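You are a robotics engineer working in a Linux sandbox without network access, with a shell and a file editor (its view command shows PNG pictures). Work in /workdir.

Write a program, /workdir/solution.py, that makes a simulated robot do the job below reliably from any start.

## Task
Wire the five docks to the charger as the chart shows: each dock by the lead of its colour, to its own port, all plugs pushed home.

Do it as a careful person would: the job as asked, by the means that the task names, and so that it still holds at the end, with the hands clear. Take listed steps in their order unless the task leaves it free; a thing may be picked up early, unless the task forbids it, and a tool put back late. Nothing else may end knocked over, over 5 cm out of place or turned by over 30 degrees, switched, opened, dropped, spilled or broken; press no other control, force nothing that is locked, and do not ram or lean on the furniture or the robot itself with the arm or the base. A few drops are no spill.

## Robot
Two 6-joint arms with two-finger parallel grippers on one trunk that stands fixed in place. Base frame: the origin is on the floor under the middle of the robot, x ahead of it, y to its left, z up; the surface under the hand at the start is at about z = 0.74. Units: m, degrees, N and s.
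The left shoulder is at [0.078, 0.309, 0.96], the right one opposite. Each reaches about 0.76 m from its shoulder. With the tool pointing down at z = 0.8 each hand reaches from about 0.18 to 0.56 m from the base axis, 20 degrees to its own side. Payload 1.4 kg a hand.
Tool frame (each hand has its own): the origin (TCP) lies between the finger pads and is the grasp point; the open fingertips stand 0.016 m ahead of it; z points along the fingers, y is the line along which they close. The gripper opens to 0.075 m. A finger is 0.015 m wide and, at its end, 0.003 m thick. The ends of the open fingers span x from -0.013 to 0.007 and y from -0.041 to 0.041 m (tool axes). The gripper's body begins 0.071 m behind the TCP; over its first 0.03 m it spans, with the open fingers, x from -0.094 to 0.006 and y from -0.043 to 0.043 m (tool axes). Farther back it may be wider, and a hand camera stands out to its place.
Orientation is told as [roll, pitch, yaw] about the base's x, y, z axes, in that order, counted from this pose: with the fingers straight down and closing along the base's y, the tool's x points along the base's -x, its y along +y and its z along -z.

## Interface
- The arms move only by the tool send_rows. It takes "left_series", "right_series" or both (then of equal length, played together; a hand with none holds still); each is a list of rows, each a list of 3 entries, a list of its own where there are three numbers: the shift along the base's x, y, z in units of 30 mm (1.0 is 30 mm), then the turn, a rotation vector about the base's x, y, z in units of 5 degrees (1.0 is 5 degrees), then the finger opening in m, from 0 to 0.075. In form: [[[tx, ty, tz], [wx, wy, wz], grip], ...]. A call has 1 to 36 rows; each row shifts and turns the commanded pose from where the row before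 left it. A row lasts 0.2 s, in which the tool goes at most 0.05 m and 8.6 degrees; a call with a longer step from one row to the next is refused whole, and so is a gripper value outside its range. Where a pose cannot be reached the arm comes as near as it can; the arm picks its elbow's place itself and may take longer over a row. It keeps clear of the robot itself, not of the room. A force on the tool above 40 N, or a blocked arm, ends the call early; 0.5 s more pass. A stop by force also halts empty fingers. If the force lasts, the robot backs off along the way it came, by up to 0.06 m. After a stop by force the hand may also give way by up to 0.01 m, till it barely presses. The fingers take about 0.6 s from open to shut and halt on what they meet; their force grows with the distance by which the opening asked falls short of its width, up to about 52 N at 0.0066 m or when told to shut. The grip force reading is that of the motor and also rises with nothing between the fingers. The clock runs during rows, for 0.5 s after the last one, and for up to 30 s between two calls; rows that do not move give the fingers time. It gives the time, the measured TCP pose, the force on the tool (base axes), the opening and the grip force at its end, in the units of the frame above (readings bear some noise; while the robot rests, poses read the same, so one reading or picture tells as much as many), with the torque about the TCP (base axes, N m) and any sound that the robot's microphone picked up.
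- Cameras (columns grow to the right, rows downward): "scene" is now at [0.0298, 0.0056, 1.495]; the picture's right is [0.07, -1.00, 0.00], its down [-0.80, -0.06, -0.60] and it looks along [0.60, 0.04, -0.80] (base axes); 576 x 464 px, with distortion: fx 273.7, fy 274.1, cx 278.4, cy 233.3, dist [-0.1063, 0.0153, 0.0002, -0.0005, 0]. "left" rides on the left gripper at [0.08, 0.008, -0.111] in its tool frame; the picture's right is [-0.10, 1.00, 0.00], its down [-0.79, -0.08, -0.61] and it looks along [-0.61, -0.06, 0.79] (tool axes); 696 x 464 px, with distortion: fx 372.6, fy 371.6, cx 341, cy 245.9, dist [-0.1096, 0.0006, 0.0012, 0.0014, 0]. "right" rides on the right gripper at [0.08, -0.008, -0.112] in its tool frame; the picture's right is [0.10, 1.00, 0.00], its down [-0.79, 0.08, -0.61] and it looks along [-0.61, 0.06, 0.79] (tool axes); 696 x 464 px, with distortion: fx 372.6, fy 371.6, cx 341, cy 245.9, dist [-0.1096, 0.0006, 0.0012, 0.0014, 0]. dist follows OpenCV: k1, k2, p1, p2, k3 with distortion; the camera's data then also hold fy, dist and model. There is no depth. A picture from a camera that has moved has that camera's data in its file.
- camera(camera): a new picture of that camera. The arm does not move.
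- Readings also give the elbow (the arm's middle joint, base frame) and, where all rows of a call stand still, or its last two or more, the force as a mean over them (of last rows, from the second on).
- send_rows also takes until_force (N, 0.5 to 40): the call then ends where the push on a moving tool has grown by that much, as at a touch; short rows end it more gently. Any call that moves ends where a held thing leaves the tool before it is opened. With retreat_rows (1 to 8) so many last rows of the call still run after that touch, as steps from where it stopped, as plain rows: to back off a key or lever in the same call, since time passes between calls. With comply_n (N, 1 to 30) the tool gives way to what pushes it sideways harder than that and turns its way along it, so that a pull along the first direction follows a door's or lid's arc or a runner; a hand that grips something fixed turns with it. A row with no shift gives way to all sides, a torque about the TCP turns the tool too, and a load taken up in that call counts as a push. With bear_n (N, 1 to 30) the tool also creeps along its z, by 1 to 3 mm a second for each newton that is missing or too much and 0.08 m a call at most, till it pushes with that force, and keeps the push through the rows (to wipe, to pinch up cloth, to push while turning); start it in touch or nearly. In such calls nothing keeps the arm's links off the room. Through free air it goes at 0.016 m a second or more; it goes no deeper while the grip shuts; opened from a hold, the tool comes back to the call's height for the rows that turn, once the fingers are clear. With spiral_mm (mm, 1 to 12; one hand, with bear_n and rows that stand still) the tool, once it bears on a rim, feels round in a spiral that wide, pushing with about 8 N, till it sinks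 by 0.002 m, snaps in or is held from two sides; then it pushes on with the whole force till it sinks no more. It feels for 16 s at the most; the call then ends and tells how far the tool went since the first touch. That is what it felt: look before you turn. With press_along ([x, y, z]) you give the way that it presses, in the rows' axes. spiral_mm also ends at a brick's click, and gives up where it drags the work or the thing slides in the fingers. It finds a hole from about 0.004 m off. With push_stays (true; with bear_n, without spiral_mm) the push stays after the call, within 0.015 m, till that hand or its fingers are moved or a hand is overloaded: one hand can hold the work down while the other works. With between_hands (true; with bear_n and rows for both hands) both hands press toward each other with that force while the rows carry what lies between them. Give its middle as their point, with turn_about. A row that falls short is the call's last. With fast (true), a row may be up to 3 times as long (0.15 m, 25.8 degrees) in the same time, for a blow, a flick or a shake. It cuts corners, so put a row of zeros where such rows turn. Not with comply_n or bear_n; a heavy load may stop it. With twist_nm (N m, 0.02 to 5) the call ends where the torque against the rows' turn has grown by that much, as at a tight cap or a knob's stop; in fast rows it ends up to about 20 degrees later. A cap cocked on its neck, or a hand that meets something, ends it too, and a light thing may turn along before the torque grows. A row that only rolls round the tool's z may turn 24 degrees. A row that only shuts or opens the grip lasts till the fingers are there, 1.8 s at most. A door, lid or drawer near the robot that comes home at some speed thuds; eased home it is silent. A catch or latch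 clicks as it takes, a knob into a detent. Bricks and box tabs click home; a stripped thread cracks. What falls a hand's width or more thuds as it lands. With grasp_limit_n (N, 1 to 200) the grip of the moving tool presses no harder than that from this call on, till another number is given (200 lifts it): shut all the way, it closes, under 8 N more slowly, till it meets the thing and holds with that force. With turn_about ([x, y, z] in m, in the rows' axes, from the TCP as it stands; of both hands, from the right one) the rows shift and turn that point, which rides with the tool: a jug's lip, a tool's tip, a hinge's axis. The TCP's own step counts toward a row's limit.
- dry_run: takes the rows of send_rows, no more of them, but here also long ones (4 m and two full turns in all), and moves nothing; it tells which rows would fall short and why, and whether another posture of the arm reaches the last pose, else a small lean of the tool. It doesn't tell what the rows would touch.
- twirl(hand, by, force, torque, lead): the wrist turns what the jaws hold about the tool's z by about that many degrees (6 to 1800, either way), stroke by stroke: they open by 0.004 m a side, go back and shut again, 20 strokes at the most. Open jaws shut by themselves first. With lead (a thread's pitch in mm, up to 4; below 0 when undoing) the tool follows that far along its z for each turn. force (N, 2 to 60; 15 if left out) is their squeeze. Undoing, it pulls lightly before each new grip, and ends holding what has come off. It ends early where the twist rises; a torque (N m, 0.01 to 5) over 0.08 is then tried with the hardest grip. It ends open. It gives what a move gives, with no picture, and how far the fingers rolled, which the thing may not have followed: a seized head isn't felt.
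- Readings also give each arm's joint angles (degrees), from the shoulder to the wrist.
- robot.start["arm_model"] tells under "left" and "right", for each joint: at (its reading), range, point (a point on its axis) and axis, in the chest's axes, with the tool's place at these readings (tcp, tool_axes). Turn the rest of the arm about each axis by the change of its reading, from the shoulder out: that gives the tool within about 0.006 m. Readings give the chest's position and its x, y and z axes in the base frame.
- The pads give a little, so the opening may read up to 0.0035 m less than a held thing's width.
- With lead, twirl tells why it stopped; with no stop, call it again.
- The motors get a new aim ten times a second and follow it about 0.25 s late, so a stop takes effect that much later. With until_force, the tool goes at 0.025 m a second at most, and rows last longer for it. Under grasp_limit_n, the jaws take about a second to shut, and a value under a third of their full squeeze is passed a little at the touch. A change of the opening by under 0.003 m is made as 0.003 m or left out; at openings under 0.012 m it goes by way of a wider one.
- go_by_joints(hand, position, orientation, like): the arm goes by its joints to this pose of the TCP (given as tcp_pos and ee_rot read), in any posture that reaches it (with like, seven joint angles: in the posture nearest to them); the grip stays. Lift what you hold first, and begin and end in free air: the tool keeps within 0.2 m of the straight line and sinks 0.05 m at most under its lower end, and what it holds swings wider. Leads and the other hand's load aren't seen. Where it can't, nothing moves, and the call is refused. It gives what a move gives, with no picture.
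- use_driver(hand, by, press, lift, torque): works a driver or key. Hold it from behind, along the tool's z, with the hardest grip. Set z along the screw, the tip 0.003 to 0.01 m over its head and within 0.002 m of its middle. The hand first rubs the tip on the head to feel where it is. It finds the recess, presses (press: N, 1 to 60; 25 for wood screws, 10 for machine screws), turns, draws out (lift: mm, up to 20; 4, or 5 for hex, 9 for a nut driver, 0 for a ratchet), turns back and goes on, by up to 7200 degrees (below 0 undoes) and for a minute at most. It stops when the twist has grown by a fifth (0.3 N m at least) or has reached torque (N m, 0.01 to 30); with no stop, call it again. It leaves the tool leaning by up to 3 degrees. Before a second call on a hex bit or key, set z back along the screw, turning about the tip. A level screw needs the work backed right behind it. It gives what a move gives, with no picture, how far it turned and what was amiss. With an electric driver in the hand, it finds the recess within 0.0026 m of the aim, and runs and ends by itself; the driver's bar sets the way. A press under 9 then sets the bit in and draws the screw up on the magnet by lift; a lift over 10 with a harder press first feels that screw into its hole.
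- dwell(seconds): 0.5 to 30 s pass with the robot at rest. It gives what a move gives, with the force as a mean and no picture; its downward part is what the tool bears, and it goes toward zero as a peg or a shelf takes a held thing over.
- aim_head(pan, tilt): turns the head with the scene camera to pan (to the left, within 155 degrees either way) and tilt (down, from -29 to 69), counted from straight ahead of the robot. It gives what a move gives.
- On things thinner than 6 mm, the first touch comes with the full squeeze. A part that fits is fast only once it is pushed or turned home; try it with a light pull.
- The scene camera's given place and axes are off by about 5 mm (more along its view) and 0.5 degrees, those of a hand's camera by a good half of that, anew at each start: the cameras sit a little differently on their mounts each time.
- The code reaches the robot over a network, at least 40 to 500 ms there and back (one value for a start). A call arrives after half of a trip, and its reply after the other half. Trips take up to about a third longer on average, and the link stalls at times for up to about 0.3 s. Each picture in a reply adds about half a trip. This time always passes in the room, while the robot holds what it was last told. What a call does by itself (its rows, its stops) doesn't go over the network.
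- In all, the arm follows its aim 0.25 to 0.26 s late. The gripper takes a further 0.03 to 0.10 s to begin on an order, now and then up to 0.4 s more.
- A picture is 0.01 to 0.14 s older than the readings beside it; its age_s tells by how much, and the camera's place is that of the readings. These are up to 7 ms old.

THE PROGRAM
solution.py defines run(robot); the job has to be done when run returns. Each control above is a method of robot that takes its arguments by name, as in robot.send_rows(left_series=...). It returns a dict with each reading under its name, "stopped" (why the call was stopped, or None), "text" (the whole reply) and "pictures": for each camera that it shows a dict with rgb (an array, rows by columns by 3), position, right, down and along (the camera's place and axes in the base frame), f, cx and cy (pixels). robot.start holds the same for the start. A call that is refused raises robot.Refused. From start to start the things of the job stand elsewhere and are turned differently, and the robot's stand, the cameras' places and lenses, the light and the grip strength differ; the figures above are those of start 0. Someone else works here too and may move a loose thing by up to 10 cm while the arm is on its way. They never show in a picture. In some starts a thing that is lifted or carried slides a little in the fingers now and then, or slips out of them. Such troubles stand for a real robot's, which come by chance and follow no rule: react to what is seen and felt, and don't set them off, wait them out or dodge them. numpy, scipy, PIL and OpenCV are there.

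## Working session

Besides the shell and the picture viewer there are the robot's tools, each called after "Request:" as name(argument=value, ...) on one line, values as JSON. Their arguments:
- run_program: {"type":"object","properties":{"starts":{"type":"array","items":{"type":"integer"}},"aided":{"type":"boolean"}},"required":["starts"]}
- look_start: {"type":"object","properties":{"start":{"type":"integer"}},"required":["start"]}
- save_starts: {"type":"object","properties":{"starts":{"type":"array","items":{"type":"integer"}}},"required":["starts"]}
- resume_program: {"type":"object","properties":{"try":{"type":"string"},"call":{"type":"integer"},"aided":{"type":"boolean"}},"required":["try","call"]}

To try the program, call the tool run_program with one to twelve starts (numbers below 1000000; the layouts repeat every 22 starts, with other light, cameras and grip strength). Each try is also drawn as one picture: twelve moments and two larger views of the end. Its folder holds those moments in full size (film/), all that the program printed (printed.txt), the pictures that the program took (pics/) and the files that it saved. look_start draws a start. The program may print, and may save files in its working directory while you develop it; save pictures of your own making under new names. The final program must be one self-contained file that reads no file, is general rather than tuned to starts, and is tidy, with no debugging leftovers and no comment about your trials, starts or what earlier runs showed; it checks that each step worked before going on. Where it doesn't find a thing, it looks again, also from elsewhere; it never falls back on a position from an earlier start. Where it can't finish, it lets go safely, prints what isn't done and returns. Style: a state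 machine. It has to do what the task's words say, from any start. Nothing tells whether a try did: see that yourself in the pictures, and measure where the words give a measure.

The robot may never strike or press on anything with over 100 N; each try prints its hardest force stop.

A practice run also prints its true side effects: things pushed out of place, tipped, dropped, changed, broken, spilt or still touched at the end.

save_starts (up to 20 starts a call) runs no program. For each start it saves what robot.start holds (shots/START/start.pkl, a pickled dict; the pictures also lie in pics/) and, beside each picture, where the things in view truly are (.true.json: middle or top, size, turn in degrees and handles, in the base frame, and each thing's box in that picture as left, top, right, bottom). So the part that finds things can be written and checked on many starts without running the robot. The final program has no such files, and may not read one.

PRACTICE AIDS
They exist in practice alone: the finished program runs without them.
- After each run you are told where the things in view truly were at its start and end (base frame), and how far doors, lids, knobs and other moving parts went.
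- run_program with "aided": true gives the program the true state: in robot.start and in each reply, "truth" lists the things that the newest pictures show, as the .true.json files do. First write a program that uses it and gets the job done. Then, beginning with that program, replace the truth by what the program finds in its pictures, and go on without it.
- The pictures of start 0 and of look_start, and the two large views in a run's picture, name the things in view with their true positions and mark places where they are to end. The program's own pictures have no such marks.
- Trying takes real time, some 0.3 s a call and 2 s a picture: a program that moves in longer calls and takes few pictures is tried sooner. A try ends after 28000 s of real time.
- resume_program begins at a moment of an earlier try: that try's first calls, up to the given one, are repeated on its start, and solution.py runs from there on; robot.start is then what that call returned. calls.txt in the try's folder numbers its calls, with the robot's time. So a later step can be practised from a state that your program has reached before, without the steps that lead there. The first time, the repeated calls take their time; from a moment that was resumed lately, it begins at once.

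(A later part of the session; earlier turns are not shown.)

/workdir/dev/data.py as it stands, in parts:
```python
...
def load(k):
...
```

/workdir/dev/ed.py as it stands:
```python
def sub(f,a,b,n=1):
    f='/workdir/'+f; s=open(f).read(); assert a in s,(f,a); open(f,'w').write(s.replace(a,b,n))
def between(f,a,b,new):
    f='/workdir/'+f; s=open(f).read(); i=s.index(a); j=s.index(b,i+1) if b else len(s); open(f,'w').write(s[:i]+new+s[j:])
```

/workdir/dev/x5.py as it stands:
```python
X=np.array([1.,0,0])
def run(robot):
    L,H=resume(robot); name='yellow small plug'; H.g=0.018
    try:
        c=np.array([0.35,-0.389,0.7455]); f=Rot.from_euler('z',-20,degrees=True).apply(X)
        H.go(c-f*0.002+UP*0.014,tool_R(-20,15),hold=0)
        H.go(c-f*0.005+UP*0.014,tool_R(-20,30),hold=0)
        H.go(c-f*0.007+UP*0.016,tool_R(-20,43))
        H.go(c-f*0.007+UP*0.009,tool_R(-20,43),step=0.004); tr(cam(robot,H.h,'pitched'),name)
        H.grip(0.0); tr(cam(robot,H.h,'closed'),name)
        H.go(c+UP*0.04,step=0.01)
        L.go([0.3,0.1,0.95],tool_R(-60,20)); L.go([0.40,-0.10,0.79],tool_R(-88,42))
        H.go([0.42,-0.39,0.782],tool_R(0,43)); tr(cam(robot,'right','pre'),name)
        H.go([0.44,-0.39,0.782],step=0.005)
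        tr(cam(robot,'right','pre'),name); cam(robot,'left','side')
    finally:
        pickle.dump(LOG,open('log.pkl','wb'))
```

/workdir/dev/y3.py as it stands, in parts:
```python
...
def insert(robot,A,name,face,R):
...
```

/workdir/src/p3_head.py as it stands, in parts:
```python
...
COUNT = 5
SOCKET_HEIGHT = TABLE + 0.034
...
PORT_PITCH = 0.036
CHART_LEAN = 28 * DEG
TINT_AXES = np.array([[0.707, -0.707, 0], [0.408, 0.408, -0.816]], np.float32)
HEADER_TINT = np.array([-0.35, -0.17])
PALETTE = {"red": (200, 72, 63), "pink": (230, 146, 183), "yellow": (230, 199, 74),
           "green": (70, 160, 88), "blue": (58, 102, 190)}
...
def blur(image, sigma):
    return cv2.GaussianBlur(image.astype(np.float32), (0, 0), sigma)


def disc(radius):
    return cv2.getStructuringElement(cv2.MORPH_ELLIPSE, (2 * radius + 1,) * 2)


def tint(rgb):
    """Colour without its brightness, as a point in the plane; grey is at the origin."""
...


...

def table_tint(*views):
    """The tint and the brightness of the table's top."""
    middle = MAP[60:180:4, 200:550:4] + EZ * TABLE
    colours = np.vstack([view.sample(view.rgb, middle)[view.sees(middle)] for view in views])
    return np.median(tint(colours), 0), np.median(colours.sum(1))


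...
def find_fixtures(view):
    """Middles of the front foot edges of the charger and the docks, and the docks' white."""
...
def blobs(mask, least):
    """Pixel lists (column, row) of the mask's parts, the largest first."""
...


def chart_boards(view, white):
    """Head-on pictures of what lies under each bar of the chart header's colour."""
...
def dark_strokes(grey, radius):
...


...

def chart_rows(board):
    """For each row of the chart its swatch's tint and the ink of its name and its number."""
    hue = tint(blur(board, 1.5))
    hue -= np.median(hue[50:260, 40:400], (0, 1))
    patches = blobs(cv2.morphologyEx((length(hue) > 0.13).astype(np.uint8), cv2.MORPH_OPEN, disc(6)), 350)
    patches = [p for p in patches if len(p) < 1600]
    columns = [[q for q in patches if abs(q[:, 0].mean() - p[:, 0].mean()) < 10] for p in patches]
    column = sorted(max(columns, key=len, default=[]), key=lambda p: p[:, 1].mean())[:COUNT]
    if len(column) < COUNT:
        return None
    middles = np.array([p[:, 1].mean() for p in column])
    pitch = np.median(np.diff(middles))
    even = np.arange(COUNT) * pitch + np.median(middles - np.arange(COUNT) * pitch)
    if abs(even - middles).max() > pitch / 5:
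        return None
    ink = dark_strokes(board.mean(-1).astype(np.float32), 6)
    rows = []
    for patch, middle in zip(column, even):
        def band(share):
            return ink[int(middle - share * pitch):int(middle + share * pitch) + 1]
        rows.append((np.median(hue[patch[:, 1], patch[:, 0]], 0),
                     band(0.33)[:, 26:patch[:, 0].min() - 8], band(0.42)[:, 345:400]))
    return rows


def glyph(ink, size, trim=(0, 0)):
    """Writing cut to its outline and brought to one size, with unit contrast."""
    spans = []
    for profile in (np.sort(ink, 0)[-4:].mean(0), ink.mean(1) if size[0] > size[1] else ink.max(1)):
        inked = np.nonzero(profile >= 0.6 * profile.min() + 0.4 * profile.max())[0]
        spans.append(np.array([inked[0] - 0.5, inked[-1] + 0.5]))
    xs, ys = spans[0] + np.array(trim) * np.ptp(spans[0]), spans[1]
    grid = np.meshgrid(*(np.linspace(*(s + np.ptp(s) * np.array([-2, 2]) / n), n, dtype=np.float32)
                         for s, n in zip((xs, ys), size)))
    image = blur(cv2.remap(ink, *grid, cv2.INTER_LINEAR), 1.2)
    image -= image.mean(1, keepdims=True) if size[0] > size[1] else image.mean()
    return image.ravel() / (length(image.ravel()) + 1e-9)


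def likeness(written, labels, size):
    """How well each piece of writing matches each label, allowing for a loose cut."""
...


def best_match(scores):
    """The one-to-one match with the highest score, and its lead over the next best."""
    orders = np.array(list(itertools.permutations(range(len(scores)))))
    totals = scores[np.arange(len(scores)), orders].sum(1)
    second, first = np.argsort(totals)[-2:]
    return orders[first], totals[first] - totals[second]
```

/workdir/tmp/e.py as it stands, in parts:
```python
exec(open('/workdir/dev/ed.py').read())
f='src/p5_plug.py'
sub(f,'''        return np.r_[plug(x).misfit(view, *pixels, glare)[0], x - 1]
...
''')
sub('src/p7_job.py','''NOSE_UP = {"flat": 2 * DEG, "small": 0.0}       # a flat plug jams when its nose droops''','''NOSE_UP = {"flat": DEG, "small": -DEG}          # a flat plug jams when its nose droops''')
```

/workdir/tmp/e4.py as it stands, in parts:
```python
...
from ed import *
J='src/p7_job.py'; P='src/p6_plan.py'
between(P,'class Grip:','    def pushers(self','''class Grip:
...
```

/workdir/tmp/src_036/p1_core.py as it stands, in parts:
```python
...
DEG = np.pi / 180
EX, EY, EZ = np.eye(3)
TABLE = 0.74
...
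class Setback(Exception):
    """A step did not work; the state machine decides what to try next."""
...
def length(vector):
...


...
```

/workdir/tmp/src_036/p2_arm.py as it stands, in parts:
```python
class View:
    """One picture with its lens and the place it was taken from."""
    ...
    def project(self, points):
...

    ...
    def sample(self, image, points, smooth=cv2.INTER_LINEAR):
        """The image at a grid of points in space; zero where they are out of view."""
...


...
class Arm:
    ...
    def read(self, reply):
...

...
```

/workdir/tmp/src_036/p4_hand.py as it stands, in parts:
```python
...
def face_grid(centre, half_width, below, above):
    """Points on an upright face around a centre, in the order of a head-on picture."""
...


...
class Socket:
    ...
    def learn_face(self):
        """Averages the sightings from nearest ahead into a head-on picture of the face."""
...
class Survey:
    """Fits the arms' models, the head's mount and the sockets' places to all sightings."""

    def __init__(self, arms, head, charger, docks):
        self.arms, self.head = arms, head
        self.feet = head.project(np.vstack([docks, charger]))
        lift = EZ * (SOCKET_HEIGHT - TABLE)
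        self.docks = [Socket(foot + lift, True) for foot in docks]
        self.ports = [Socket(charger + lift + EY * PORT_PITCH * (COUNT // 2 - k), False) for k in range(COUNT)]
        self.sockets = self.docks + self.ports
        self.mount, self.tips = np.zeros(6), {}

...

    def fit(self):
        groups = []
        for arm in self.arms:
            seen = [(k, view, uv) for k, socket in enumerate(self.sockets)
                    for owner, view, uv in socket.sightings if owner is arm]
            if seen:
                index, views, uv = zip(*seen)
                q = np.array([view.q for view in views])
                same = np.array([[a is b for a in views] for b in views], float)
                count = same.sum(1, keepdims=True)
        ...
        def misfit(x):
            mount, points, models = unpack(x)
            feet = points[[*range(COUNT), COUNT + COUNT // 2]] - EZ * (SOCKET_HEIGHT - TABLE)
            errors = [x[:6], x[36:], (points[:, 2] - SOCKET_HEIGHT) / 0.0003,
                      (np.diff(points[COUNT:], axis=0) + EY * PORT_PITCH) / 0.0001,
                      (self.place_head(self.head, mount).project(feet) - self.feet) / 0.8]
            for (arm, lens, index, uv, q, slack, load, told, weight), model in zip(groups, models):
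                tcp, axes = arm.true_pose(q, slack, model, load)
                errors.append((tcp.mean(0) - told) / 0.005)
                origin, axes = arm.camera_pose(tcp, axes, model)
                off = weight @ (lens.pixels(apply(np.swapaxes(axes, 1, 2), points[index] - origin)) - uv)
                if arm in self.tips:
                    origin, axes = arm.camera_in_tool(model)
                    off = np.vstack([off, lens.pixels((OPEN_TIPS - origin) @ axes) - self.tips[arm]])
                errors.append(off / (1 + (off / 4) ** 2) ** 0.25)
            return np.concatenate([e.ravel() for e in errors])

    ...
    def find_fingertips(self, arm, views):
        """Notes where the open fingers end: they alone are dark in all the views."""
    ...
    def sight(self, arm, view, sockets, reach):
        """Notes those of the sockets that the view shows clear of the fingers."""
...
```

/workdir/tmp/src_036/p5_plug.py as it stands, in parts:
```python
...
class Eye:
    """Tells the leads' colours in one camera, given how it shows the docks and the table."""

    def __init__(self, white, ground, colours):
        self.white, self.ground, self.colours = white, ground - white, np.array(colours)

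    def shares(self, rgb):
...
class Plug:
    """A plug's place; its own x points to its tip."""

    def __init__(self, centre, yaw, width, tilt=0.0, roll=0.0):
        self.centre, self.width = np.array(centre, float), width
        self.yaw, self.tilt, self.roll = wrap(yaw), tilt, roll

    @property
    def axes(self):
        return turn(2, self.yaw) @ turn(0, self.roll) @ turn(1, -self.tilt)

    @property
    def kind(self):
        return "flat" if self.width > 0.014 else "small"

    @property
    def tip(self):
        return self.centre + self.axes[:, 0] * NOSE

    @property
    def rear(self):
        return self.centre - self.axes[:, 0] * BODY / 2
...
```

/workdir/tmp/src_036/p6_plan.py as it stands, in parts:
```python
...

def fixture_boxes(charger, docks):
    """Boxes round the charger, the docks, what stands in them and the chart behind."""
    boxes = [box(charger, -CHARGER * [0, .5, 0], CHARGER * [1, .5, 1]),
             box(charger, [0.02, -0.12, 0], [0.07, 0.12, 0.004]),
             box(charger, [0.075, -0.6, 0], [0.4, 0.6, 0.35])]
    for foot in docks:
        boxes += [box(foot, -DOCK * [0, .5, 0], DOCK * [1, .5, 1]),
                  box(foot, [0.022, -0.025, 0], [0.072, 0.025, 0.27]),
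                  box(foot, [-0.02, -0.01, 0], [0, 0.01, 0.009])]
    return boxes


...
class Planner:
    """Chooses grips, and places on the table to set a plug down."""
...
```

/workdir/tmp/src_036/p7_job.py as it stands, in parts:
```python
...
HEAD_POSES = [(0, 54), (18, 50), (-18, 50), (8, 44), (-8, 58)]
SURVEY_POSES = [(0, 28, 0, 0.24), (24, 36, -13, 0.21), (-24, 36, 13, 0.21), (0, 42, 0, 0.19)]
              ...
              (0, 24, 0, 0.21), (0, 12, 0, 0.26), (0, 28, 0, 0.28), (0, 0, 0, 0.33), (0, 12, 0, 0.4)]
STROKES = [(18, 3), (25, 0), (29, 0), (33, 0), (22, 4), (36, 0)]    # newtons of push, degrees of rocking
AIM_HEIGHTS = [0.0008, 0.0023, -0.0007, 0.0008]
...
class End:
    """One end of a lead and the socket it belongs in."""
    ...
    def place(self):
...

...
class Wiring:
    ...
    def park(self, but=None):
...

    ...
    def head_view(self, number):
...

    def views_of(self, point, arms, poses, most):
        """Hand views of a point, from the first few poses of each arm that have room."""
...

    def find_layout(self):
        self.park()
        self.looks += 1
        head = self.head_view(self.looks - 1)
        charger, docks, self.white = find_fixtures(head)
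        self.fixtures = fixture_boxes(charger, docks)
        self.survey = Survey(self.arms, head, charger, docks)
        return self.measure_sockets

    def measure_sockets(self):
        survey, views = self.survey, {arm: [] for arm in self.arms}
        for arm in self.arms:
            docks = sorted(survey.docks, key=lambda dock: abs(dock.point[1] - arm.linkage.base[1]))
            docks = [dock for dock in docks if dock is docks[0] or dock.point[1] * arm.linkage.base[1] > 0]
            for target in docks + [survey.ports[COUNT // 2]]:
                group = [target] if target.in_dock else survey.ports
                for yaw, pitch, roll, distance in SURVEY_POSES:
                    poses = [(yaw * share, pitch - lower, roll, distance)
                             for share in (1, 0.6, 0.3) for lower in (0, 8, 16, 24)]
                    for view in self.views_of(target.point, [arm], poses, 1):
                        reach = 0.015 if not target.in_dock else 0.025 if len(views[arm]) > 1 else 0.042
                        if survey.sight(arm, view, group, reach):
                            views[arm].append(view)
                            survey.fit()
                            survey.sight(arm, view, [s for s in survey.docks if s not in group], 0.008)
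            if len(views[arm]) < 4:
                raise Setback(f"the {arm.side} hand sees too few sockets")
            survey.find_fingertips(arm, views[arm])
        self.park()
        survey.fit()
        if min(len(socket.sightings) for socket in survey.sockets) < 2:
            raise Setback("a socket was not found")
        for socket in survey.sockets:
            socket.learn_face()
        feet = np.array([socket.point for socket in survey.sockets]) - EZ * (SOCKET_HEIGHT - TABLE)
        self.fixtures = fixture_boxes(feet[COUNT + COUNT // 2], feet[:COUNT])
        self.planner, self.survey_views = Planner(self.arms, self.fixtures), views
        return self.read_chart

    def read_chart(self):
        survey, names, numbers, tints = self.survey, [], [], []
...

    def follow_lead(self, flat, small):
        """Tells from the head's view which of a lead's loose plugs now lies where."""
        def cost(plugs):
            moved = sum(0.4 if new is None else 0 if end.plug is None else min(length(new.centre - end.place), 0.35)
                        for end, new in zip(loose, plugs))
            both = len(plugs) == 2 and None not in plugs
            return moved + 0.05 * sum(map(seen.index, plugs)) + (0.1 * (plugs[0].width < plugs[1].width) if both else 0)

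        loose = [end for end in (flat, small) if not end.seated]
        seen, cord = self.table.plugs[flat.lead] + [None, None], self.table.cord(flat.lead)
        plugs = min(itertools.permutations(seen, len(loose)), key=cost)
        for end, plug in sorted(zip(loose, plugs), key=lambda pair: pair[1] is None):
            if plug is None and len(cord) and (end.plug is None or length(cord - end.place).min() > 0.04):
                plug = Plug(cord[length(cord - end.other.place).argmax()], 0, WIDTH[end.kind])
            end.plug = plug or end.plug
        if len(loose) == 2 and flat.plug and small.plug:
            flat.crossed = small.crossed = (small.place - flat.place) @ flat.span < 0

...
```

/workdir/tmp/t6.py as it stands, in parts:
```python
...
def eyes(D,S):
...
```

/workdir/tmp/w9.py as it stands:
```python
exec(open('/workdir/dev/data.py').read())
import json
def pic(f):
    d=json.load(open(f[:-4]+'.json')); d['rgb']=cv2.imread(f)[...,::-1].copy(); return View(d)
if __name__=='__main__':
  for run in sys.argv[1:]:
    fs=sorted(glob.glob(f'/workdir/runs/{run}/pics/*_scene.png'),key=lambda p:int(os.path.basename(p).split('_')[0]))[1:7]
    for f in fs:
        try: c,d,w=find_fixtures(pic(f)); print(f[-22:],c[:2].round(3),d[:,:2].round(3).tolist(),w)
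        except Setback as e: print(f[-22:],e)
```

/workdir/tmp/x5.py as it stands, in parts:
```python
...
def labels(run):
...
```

```bash
cd /workdir; cat > tmp/x6.py <<'E'
exec(open('/workdir/tmp/x5.py').read().split("for run in sorted")[0])
ims=[]
for run,k,gain in [('035_start6',1,1),('036_start11',1,1),('036_start11',4,1),('036_start12',1,1),('035_start0',1,1.5),('036_start19',1,1.25)]:
    fs=sorted(glob.glob(f'/workdir/runs/{run}/pics/*_scene.png'),key=lambda p:int(os.path.basename(p).split('_')[0]))
    v=pic(fs[1]); v.rgb=(v.rgb*1.0*gain).clip(0,255).astype(np.uint8); c,d,w=find_fixtures(v)
    v=pic(fs[k]); v.rgb=(v.rgb*1.0*gain).clip(0,255).astype(np.uint8)
    b=next(chart_boards(v,w)); hue = tint(blur(b, 1.5)); hue -= np.median(hue[50:260, 40:400], (0, 1))
    m=cv2.morphologyEx((length(hue) > 0.13).astype(np.uint8), cv2.MORPH_OPEN, disc(6))
    L=labels(run); strip=np.zeros((60,440,3),np.uint8)
    for i,l in enumerate(L[5:]): strip[5:5+l.shape[0],i*45:i*45+l.shape[1]]=(l/l.max()*255).clip(0,255)[...,None]
    ims.append(np.vstack([bgr(b)[:320],cv2.cvtColor(m*255,cv2.COLOR_GRAY2BGR)[:320],strip]))
cv2.imwrite('/workdir/tmp/a.png',np.vstack([np.hstack(ims[:3]),np.hstack(ims[3:])]))
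E
python3 tmp/x6.py
```

```text
(no output)
```

View /workdir/tmp/a.png

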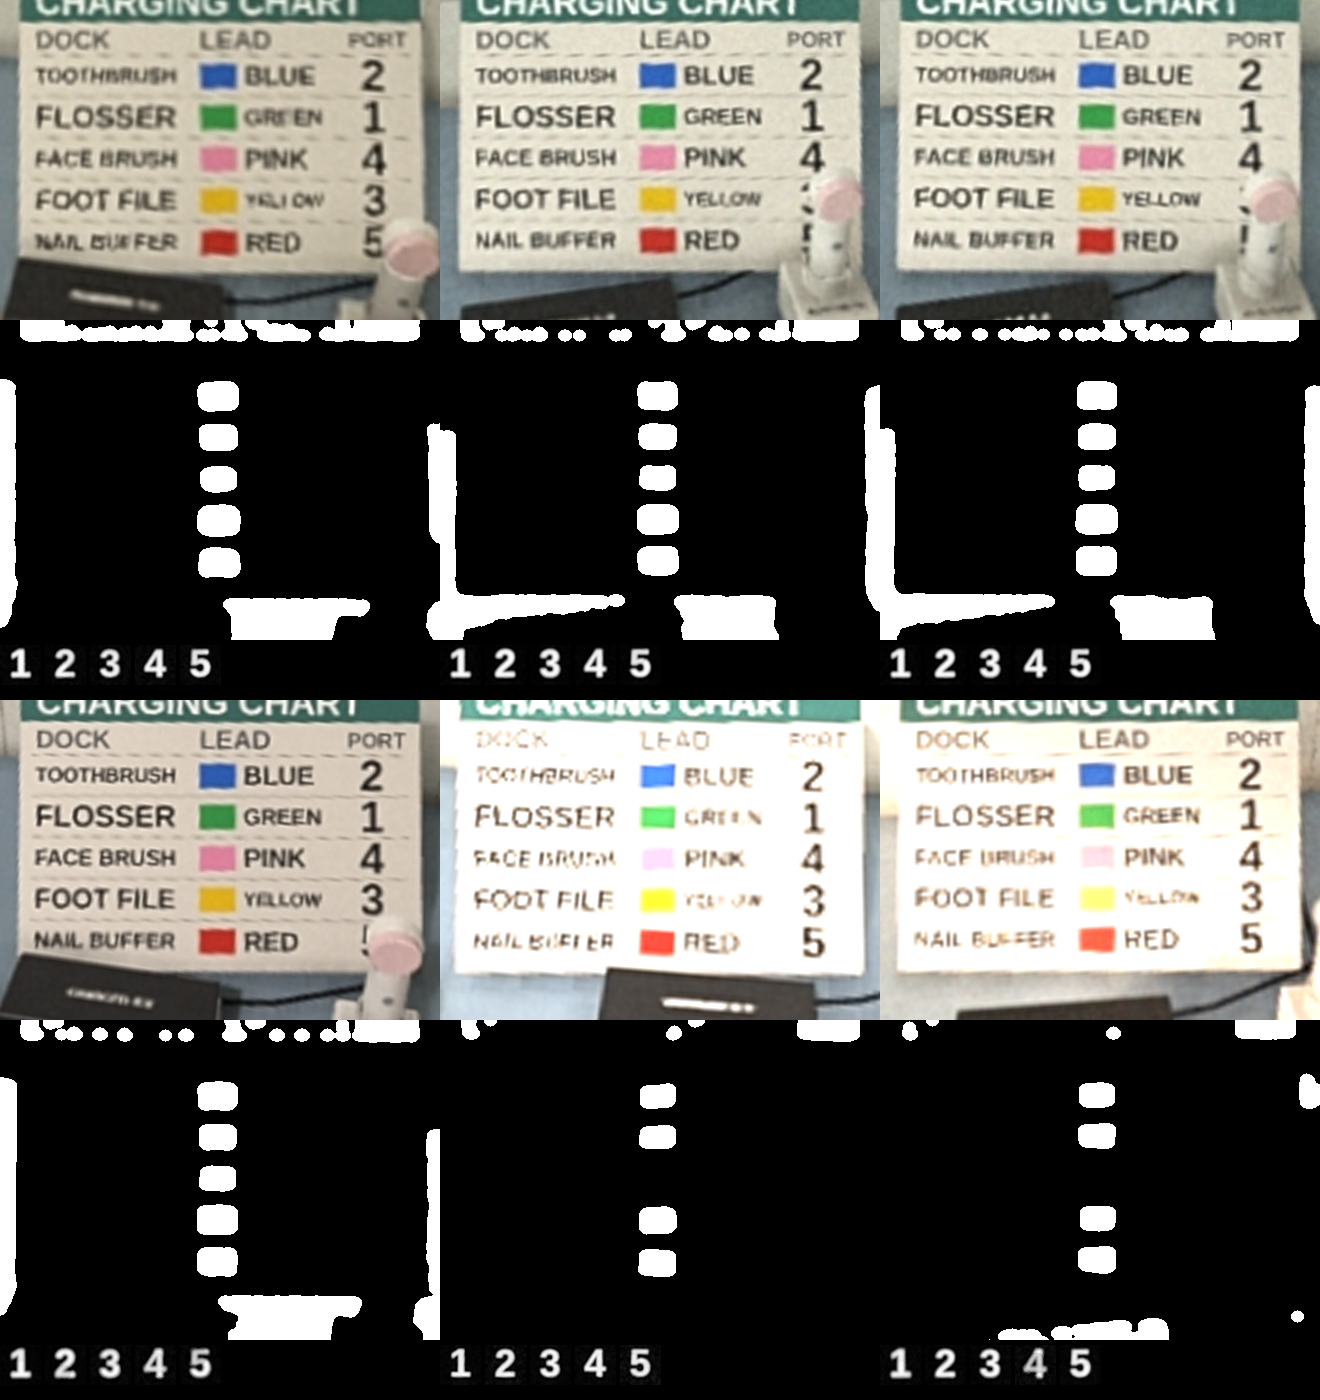

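```bash
cd /workdir; python3 - <<'E'
import sys; sys.path.insert(0,'dev')
from ed import *
f='src/p3_head.py'
between(f,'def chart_rows(board):','def glyph(','''def chart_rows(board):
    """For each row of the chart its swatch's tint and the ink of its name and its number."""
    hue = tint(blur(board, 1.5))
    hue -= np.median(hue[50:260, 40:400], (0, 1))
    patches = blobs(cv2.morphologyEx((length(hue) > 0.13).astype(np.uint8), cv2.MORPH_OPEN, disc(6)), 350)
    spots = np.array([patch.mean(0) for patch in patches if len(patch) < 1600]).reshape(-1, 2)
    steps = (spots[:, 1] - FIRST_SWATCH[1]) / ROW_PITCH
    index = steps.round()
    fits = (abs(spots[:, 0] - FIRST_SWATCH[0]) < 16) & (abs(steps - index) < 0.4) & (0 <= index) & (index < COUNT)
    if len(set(index[fits])) < COUNT - 1:
        return None
    slope, first = np.polyfit(index[fits], spots[fits], 1)
    ink = dark_strokes(board.mean(-1).astype(np.float32), 6)
    return [(np.median(hue[y - 6:y + 7, x - 10:x + 11], (0, 1)),
             ink[y - 13:y + 14, 26:x - 26], ink[y - 17:y + 18, 345:400])
            for x, y in (first + np.outer(range(COUNT), slope)).round().astype(int)]


''')
sub(f,'''CHART_LEAN = 28 * DEG
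''','''CHART_LEAN = 28 * DEG
FIRST_SWATCH, ROW_PITCH = (216, 76), 41         # pixels in a head-on picture of the chart
''')
sub(f,'''def table_tint(*views):''','''LEADS = tint(list(PALETTE.values()))


def table_tint(*views):''') if False else None
sub(f,'''def best_match(scores):''','''def chart_scores(view, white, docks, ports):
    """How well each row of the chart matches each lead's colour, each dock's name and each port's number."""
    for rows in filter(None, map(chart_rows, chart_boards(view, white))):
        swatches, names, numbers = zip(*rows)
        return [-length(np.array(swatches)[:, None] - tint(list(PALETTE.values()))),
                likeness(names, [dock.label for dock in docks], (110, 16)),
                likeness(numbers, [port.label for port in ports], (16, 22))]
    return None


def best_match(scores):''')

f='src/p5_plug.py'
sub(f,'''    def __init__(self, white, ground, colours):
        self.white, self.ground, self.colours = white, ground - white, np.array(colours)
''','''    colours = tint(list(PALETTE.values()))

    def __init__(self, white, ground):
        self.white, self.ground = white, ground - white
''')

f='src/p4_hand.py'
sub(f,'''    def fit(self):
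        groups = []''','''    @property
    def feet(self):
        """Where the docks and the charger stand."""
        return np.array([s.point for s in self.docks + [self.ports[COUNT // 2]]]) - EZ * (SOCKET_HEIGHT - TABLE)

    def fit(self):
        groups = []''')
sub(f,'''    def __init__(self, arms, head, charger, docks):
        self.arms, self.head = arms, head
        self.feet = head.project(np.vstack([docks, charger]))
''','''    def __init__(self, arms, head, charger, docks):
        self.arms, self.head = arms, head
        self.feet_seen = head.project(np.vstack([docks, charger]))
''')
sub(f,'.project(feet) - self.feet) / 0.8]','.project(feet) - self.feet_seen) / 0.8]')

f='src/p6_plan.py'
sub(f,'''def fixture_boxes(charger, docks):
    """Boxes round the charger, the docks, what stands in them and the chart behind."""
''','''def fixture_boxes(feet):
    """Boxes round the charger, the docks, what stands in them and the chart behind."""
    *docks, charger = feet
''')

f='src/p7_job.py'
between(f,'    def find_layout(self):','    def follow_lead(','''    def find_layout(self):
        self.park()
        self.looks += 1
        head = self.head_view(self.looks - 1)
        charger, docks, white = find_fixtures(head)
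        self.survey = Survey(self.arms, head, charger, docks)
        self.fixtures = fixture_boxes(self.survey.feet)
        self.eyes = {"head": Eye(white, table_tint(head)[0])}
        return self.measure_sockets

    def survey_with(self, arm):
        """Shows a hand's camera the charger and the docks on its side, each from several places."""
        survey, views = self.survey, []
        docks = sorted(survey.docks, key=lambda dock: abs(dock.point[1] - arm.linkage.base[1]))
        docks = [dock for dock in docks if dock is docks[0] or dock.point[1] * arm.linkage.base[1] > 0]
        for target in docks + [survey.ports[COUNT // 2]]:
            group = [target] if target.in_dock else survey.ports
            for yaw, pitch, roll, distance in SURVEY_POSES:
                poses = [(yaw * share, pitch - lower, roll, distance + more)
                         for more in (0, 0.025, 0.05) for share in (1, 0.6, 0.3) for lower in (0, 8, 16, 24)]
                for view in self.views_of(target.point, [arm], poses, 1):
                    reach = 0.015 if not target.in_dock else 0.025 if len(views) > 1 else 0.042
                    if survey.sight(arm, view, group, reach):
                        views.append(view)
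                        survey.fit()
                        survey.sight(arm, view, [dock for dock in survey.docks if dock not in group], 0.008)
                        self.fixtures = fixture_boxes(survey.feet)
        if len(views) < 4:
            raise Setback(f"the {arm.side} hand sees too few sockets")
        survey.find_fingertips(arm, views)
        faces = [view.sample(view.rgb, face_grid(dock.point - EZ * 0.008, 0.02, 0.008, 0))
                 for dock in survey.docks for owner, view, _ in dock.sightings if owner is arm]
        self.eyes[arm] = Eye(np.median(tint(faces), (0, 1, 2)), table_tint(*views)[0])

    def measure_sockets(self):
        survey = self.survey
        for arm in self.arms:
            self.survey_with(arm)
        self.park()
        survey.fit()
        if min(len(socket.sightings) for socket in survey.sockets) < 2:
            raise Setback("a socket was not found")
        for socket in survey.sockets:
            socket.learn_face()
        self.fixtures = fixture_boxes(survey.feet)
        self.planner = Planner(self.arms, self.fixtures)
        return self.read_chart

    def chart_views(self):
        """Views of the chart; what stands in a dock may hide part of it from any one place."""
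        yield self.survey.head, self.eyes["head"]
        for view in self.views_of(self.survey.feet[-1] + CHART_MIDDLE, self.arms, CHART_POSES, 3):
            yield view, self.eyes[view.arm]
        self.park()
        for number in range(len(HEAD_POSES)):
            yield self.head_view(number), self.eyes["head"]

    def read_chart(self):
        survey, scores, matches, sure = self.survey, [], None, 0
        for view, eye in self.chart_views():
            scores += filter(None, [chart_scores(view, eye.white, survey.docks, survey.ports)])
            if scores:
                matches, margins = zip(*map(best_match, np.mean(scores, 0)))
                sure = min(margins)
            if sure > 0.18:
                break
        if sure < 0.07:
            raise Setback("the chart cannot be read")
        for lead, dock, port in sorted(zip(*matches)):
            name = list(PALETTE)[lead]
            print(f"chart: the {name} lead joins dock {dock + 1} and port {port + 1}, from the left")
            flat = End(lead, "flat", survey.ports[port], f"the {name} lead's charger plug")
            small = End(lead, "small", survey.docks[dock], f"the {name} lead's dock plug")
            flat.other, small.other = small, flat
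            self.ends += [flat, small]
        self.looks = 0
        return self.choose

''')
sub(f,'''STROKES = ''','''CHART_POSES = [(-25, 0, 0, 0.42), (-15, -6, 0, 0.44), (0, -6, 0, 0.44), (-35, 0, 0, 0.38), (25, 0, 0, 0.42)]
CHART_MIDDLE = np.array([0.17, -0.05, 0.13])    # from the charger's foot
STROKES = ''')
E
cat dev/ed.py; grep -n "chart" shots/11/pics/000_scene.true.json | head; python3 - <<'E'
import json
for k in range(22):
    d=json.load(open(f'/workdir/shots/{k}/pics/000_scene.true.json'))
    d=d if isinstance(d,list) else d.get('things',d)
    c=[t for t in d if 'chart' in t['name']]; ch=[t for t in d if t['name']=='charger']
    print(k,[(t.get('centre'),t.get('top'),t.get('size'),t.get('yaw'),t.get('tilt')) for t in c],[t.get('centre') for t in ch])
E
```

```text
def sub(f,a,b,n=1):
    f='/workdir/'+f; s=open(f).read(); assert a in s,(f,a); open(f,'w').write(s.replace(a,b,n))
def between(f,a,b,new):
    f='/workdir/'+f; s=open(f).read(); i=s.index(a); j=s.index(b,i+1) if b else len(s); open(f,'w').write(s[:i]+new+s[j:])
0 [] []
1 [] []
2 [] []
3 [] []
4 [] []
5 [] []
6 [] []
7 [] []
8 [] []
9 [] []
10 [] []
11 [] []
12 [] []
13 [] []
14 [] []
15 [] []
16 [] []
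17 [] []
18 [] []
19 [] []
20 [] []
21 [] []
```

```bash
cd /workdir; cat > tmp/x7.py <<'E'
exec(open('/workdir/tmp/w9.py').read().split("if __name__")[0])
class L: 
    def __init__(s,l): s.label=l
def labels(run):
    D=pickle.load(open(f'/workdir/runs/{run}/log.pkl','rb'))
    if 'sockets' not in D: return labels('036_start18')
    return [L(s['face'][12:42] if s['in_dock'] else s['face'][2:42,25:-25]) for s in D['sockets']]
def ok(sc):
    if sc is None: return 'none'
    m,g=zip(*map(best_match,sc)); good=[list(x) for x in m]==[[4,3,1,2,0],[0,1,2,3,4],[1,0,3,2,4]]
    return ('' if good else 'BAD')+'%.2f/%.2f/%.2f'%g
_op=View.on_plane
def op(s,uv,a,val):
    r=_op(s,uv,a,val)
    if a==2: op.r=r
    return r
View.on_plane=op
if __name__=='__main__':
 for run in sorted(glob.glob('/workdir/runs/03[56]_*')):
    run=os.path.basename(run); Ls=labels(run)
    fs=sorted(glob.glob(f'/workdir/runs/{run}/pics/*_scene.png'),key=lambda p:int(os.path.basename(p).split('_')[0]))
    out=[]
    for gain in (0.6,1,1.25,1.5):
        v=pic(fs[1]); v.rgb=(v.rgb*1.0*gain).clip(0,255).astype(np.uint8)
        try: c,d,w=find_fixtures(v)
        except Setback as e: out.append(str(e)); continue
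        out.append(ok(chart_scores(v,w,Ls[:5],Ls[5:])))
        if gain==1: geo=(op.r-c)[:,:2].round(2).tolist()
    print(run,' | '.join(out),geo)
E
python3 tmp/x7.py
```

```text
035_start0 1.14/1.00/0.32 | 1.11/1.00/0.32 | 1.10/0.98/0.34 | 1.16/0.87/0.35 [[0.24, 0.28], [0.28, -0.14]]
035_start2 1.14/0.94/0.26 | 1.11/0.95/0.26 | 1.12/0.96/0.26 | 1.16/0.91/0.26 [[0.22, 0.24], [0.27, -0.18]]
035_start4 1.13/0.93/0.30 | 1.10/0.93/0.30 | 1.08/0.93/0.33 | 1.12/0.82/0.33 [[0.36, 0.24], [0.27, -0.17]]
035_start5 1.17/0.97/0.30 | 1.15/0.97/0.30 | 1.12/1.02/0.29 | 1.12/0.95/0.30 [[0.18, 0.32], [0.26, -0.09]]
035_start6 1.09/0.89/0.28 | 1.06/0.90/0.29 | 1.05/0.91/0.29 | 1.03/0.97/0.30 [[0.23, 0.13], [0.3, -0.29]]
035_start7 1.14/0.94/0.31 | 1.11/0.95/0.31 | 1.11/0.91/0.32 | only 3 docks in view [[0.33, 0.19], [0.23, -0.22]]
036_start10 1.18/0.72/0.31 | 1.16/0.72/0.31 | 1.20/0.76/0.32 | 1.15/0.23/0.33 [[0.34, 0.25], [0.31, -0.17]]
036_start11 1.12/0.94/0.06 | 1.09/0.93/0.07 | 1.07/0.97/0.07 | 1.11/0.86/0.08 [[0.3, 0.09], [0.23, -0.32]]
036_start12 1.12/0.99/0.14 | 1.09/1.00/0.10 | 1.08/0.98/0.15 | 1.09/0.93/0.10 [[0.23, 0.14], [0.31, -0.28]]
036_start13 1.15/1.07/0.30 | 1.12/1.04/0.30 | 1.10/1.02/0.31 | 1.12/1.03/0.31 [[0.2, 0.25], [0.28, -0.17]]
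036_start14 1.11/1.03/0.28 | 1.08/1.02/0.28 | 1.07/1.02/0.28 | 1.07/1.03/0.28 [[0.28, 0.12], [0.32, -0.31]]
036_start16 1.15/0.76/0.27 | 1.12/0.75/0.29 | 1.11/0.79/0.30 | 1.15/0.70/0.28 [[0.29, 0.19], [0.22, -0.22]]
036_start17 1.15/0.93/0.30 | 1.12/0.90/0.27 | 1.18/0.87/0.30 | only 3 docks in view [[0.24, 0.16], [0.28, -0.26]]
036_start18 1.14/0.76/0.28 | 1.11/0.79/0.28 | 1.12/0.74/0.26 | 1.21/0.69/0.30 [[0.35, 0.14], [0.32, -0.28]]
036_start19 0.93/0.89/0.28 | 0.93/0.89/0.28 | 0.78/0.82/0.30 | only 2 docks in view [[0.32, 0.16], [0.28, -0.26]]
036_start20 1.13/0.81/0.29 | 1.10/0.82/0.28 | 1.11/0.83/0.28 | 1.18/0.77/0.29 [[0.35, 0.24], [0.24, -0.18]]
036_start21 1.08/0.91/0.28 | 1.06/0.91/0.29 | 1.04/0.94/0.28 | 1.05/0.90/0.29 [[0.24, 0.17], [0.32, -0.24]]
036_start9 1.09/1.01/0.31 | 1.05/1.02/0.32 | 1.04/1.01/0.31 | 1.04/1.03/0.32 [[0.25, 0.18], [0.39, -0.22]]
```

```bash
cd /workdir; cat tmp/w6.py; grep -n "Rf" -A14 runs/036_start17/say.txt | sed -n 1,150p | cut -c1-170
```

```text
exec(open('/workdir/dev/data.py').read())
LOW=pickle.load(open('/workdir/tmp/low.pkl','rb'))
for r in LOW:
    v=r['view']; pitch=np.arccos(-v.tool[1][2,2])/DEG
    if pitch<30 or r['guess'].centre[2]>0.76: continue
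    cover=r['eye'].cover(v,r['lead']); g=r['guess']
    plug,error=fit_plug(v,cover,g,[.0003,.005,.002,3*DEG,.001,0],glare=True)
    tilted,less=fit_plug(v,cover,g,[.0003,.005,.002,3*DEG,.001,8*DEG])
    # front edge
    rises=Hold.RISES
    across = np.linspace(-0.27, 0.27, 13)[:, None] * plug.width
    h=Hold(plug,v.tool); h.plug=lambda tool,pitch=None: plug
    ends,sharp=h.front_edge(v,r['eye'],r['lead'])
    sc=ends-(rises/0.014)**2
    near=np.exp(-((rises-rises[sc.argmax()])/0.0015)**2/2); t=np.arcsin(rises[(sharp*near).argmax()]/BODY)/DEG
    tt=r['truth']['tilt']-90
    print(r['run'][2:],r['n'],r['kind'],'true',tt,'edge %.1f'%t,'sc %.2f'%sc.max(),'rise %.1f'%((plug.centre[2]-g.centre[2])*1e3),'tilted %.0f'%(tilted.tilt/DEG),'rear %.1f'%((tilted.rear[2]-g.rear[2])*1e3),'e %.2f %.2f'%(error,less),'roll',r['truth'].get('roll'))
144:-- locate #247 t=553 Rf
145-    at [0.341 0.071] yaw 96 w 16.2 |err [3. 3. 0.] yaw -0 ttilt 0 COVERED FLANKED
146:-- plan #249 t=559 Rf
147--- locate #249 t=559 Yf
148-    at [0.318 0.127] yaw 79 w 16.6 |err [2. 0. 0.] yaw 0 ttilt 0
149--- plan #252 t=570 Yf
150-    grip left 0   stage [0.435 0.09 ] 30 
151--- grasp #252 t=570 Yf
152-    land [-0.3 -1.4  1.1] 
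153-    low 0.01 at [0.318 0.127] yaw 79 w 17.0 |err [  4.   3. -40.] yaw 0 ttilt 0 width 0.016
154--- set_aside #258 t=584 Yf
155--- locate #262 t=593 Yf
156-    at [0.435 0.091] yaw 43 w 16.6 |err [-1.  2.  0.] yaw -0 ttilt 0
157--- plan #264 t=596 Yf
158-    grip left 43   
159--- grasp #264 t=596 Yf
160-    land [-0.4 -0.   0.2] 
--
188:-- locate #306 t=685 Rf
189-    notseen near [0.34 0.07] true [0.37, -0.09, 0.745]
190-    notseen near [0.34 0.07] true [0.37, -0.09, 0.745]
191-    notseen near [0.34 0.07] true [0.37, -0.09, 0.745]
192-    notseen near [0.34 0.07] true [0.37, -0.09, 0.745]
193:-- search #315 t=706 Rf
194:-- locate #318 t=714 Rf
195-    notseen near [ 0.47 -0.36] true [0.37, -0.09, 0.745]
196:-- search #320 t=718 Rf
197:-- tug #320 t=718 Rf
198-    piece [ 0.331 -0.235] right 0 to [ 0.27 -0.18]
199-    land [-0.2 -0.1 -0.3] 
200:-- choose #330 t=739 Rf
201--- locate #333 t=744 Ps
202-    at [ 0.337 -0.392] yaw -64 w 12.4 |err [-2.  1.  0.] yaw -0 ttilt 0 COVERED FLANKED PINNED
203--- plan #335 t=749 Ps
204:-- locate #335 t=749 Rf
205-    at [ 0.393 -0.079] yaw 50 w 16.9 |err [ 0.  4. -3.] yaw 2 ttilt -4 COVERED FLANKED
206:-- plan #337 t=754 Rf
207--- locate #337 t=754 Ps
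208-    at [ 0.337 -0.391] yaw -64 w 12.7 |err [-3.  1.  0.] yaw -0 ttilt 0 COVERED FLANKED PINNED
209--- plan #339 t=760 Ps
210--- tug #339 t=760 Ps
211-    piece [ 0.306 -0.268] right 0 to [ 0.345 -0.18 ]
212-    land [-5.2  1.   1.9] fixed
213--- choose #350 t=784 Ps
214--- locate #352 t=789 Ps
215-    at [ 0.337 -0.312] yaw -89 w 12.2 |err [-2. -0.  0.] yaw 1 ttilt 0
216--- plan #354 t=793 Ps
217-    grip right 43   
218--- grasp #354 t=793 Ps
219-    land [ 0.3 -1.8 -0.5] 
220-    low 0.02 at [ 0.336 -0.312] yaw -91 w 13.0 |err [ -4.  -2. -39.] yaw 1 ttilt 0 width 0.012
--
234:-- locate #378 t=847 Rf
235-    at [ 0.391 -0.082] yaw 35 w 16.7 |err [ 1.  1. -3.] yaw 5 ttilt -8 FLANKED
236:-- plan #380 t=854 Rf
237-    grip left 0   stage [ 0.42 -0.03] 75 
238:-- grasp #380 t=854 Rf
239-    land [-1.2  0.8  1.2] 
240-    low 0.01 at [ 0.391 -0.081] yaw 31 w 17.0 |err [ -3.   2. -45.] yaw -0 ttilt -8 width 0.0162
241:-- set_aside #386 t=866 Rf
242:-- locate #390 t=875 Rf
243-    at [ 0.418 -0.03 ] yaw 79 w 16.3 |err [ 3.  3. -2.] yaw 3 ttilt -7
244:-- plan #393 t=886 Rf
245-    grip right 43   
246:-- grasp #393 t=886 Rf
247-    land [ 0.5  0.4 -0. ] 
248-    low 0.07 at [ 0.417 -0.03 ] yaw 73 w 17.0 |err [  0.   3. -39.] yaw 0 ttilt -7 width 0.016
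249:-- carry #399 t=901 Rf
250-    hold #401 0.16 [11.3 -0.3  4.5] lp 49 tilt -4 true -4
251:-- align #401 t=905 Rf
252-    hold #404 0.18 [11.5 -0.2  4.6] lp 48 tilt 3 true 2
253-      miss [-1.2  0.2] true [ 1.  -1.  -0.2] shift [-0.8  0.1] score 0.81
254-    hold #407 0.22 [13.2 -0.4  6.1] lp 45 tilt 6 true 0
255-      miss [0.1 1. ] true [1. 1. 0.] shift [-0.7 -0.1] score 0.79
256-    hold #410 0.25 [13.7 -0.5  6.7] lp 44 tilt 3 true -4
257-      miss [0.5 0.9] true [1.  1.  0.4] shift [-0.7 -0.1] score 0.78
258:-- push #410 t=920 Rf
259-    hold #412 0.27 [14.1 -0.5  7. ] lp 43 tilt 4 true -4
260-    hold #414 0.26 [13.7 -0.5  6.6] lp 43 tilt 2 true -6
261-STOP stopped in row 13 (right hand): the arm was blocked; the commanded pose is now the measured one
262-    hold #416 0.27 [14.1 -0.5  7.1] lp 43 tilt 3 true -5
263-STOP stopped in row 8 (right hand): the force on the tool passed its limit at 40 N (the readings are from after the stop); the commanded pose is now the measured one
264-    hold #418 0.26 [13.7 -0.5  6.6] lp 43 tilt 1 true -8
265-    hold #420 0.27 [14.1 -0.5  7.1] lp 43 tilt 3 true -5
266-STOP stopped in row 8 (right hand): the force on the tool passed its limit at 40 N (the readings are from after the stop); the commanded pose is now the measured one
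267-    hold #422 0.26 [13.7 -0.5  6.6] lp 43 tilt 2 true -6
268:-- release #422 t=945 Rf
269:-- choose #426 t=951 Rf
270:-- inspect #427 t=956 Rf
271:    Rf 0.01 3.7 OUT
272:    Rf 0.01 3.7 OUT
273:-- reseat #431 t=964 Rf
274-    land [ 0.5 -1.8 -1. ] 
275-    low 0.01 at [0.495 0.024] yaw 9 w 17.0 |err [-1.  4.  1.] yaw 0 ttilt -3 width 0.016
276:-- push #436 t=975 Rf
277-    hold #438 0.10 [10.8 -0.3  4.4] lp 45 tilt -2 true -3
278-    hold #440 0.11 [10.7 -0.2  4.3] lp 45 tilt 1 true 0
279-STOP stopped in row 12 (left hand): the arm was blocked; the commanded pose is now the measured one
280-    hold #442 0.10 [10.7 -0.3  4.3] lp 45 tilt 2 true 1
281-STOP stopped in row 10 (left hand): the force on the tool passed its limit at 40 N (the readings are from after the stop); the commanded pose is now the measured one
282-    hold #444 0.11 [10.8 -0.3  4.3] lp 45 tilt 1 true 0
283-    hold #446 0.10 [10.7 -0.3  4.3] lp 45 tilt 3 true 2
284-STOP stopped in row 10 (left hand): the force on the tool passed its limit at 40 N (the readings are from after the stop); the commanded pose is now the measured one
285-    hold #448 0.11 [10.7 -0.3  4.3] lp 45 tilt 3 true 2
286:-- release #448 t=1000 Rf
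287:-- choose #452 t=1007 Rf
288:-- inspect #453 t=1012 Rf
289:    Rf 0.01 3.1 OUT
290:    Rf 0.01 3.1 OUT
291:-- choose #457 t=1020 Rf
292--- locate #459 t=1026 Pf
293-    at [0.387 0.082] yaw 34 w 17.4 |err [-0.  2. -3.] yaw 3 ttilt -11
294--- plan #461 t=1031 Pf
295-    grip left 43   
296--- grasp #461 t=1031 Pf
297-    land [0.9 0.2 0.5] 
298-    low 0.14 at [0.387 0.082] yaw 31 w 17.0 |err [  1.   3. -37.] yaw 0 ttilt -11 width 0.016
299--- carry #467 t=1045 Pf
300-    hold #469 0.10 [12.3 -0.3  5. ] lp 51 tilt -5 true -9
301--- align #469 t=1048 Pf
302-    hold #472 0.17 [12.2 -0.   4.9] lp 52 tilt 2 true -3
303-      miss [0.3 1.5] true [ 1.  -0.  -0.2] shift [0.3 0.5] score 0.78
304-    hold #475 0.18 [11.7 -0.2  4.5] lp 52 tilt 1 true -6
305-      miss [0.8 3.3] true [ 1.   1.  -0.4] shift [0.6 0.5] score 0.79
--
459:    Rf 0.01 3.2 OUT
460-    Pf 0.02 -2.1 
461-    Yf 0.01 -0.6 
462:    Rf 0.01 3.2 OUT
463-    Bf 0.01 -0.3 
464-    Gf 0.01 -0.5 
465-    Gs 0.02 1.1 
466-    Bs 0.05 1.2 
467-    Gs 0.04 0.8 
468-    Bs 0.05 1.3 
469-    Bs 0.03 1.4 
470-    Bs 0.05 1.1 
471--- choose #700 t=1550 Gf
472--- finish #702 t=1553 Gf
473-END calls 702 sim 1553 real 2320 cpu 139 setbacks 2 seated 10
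```

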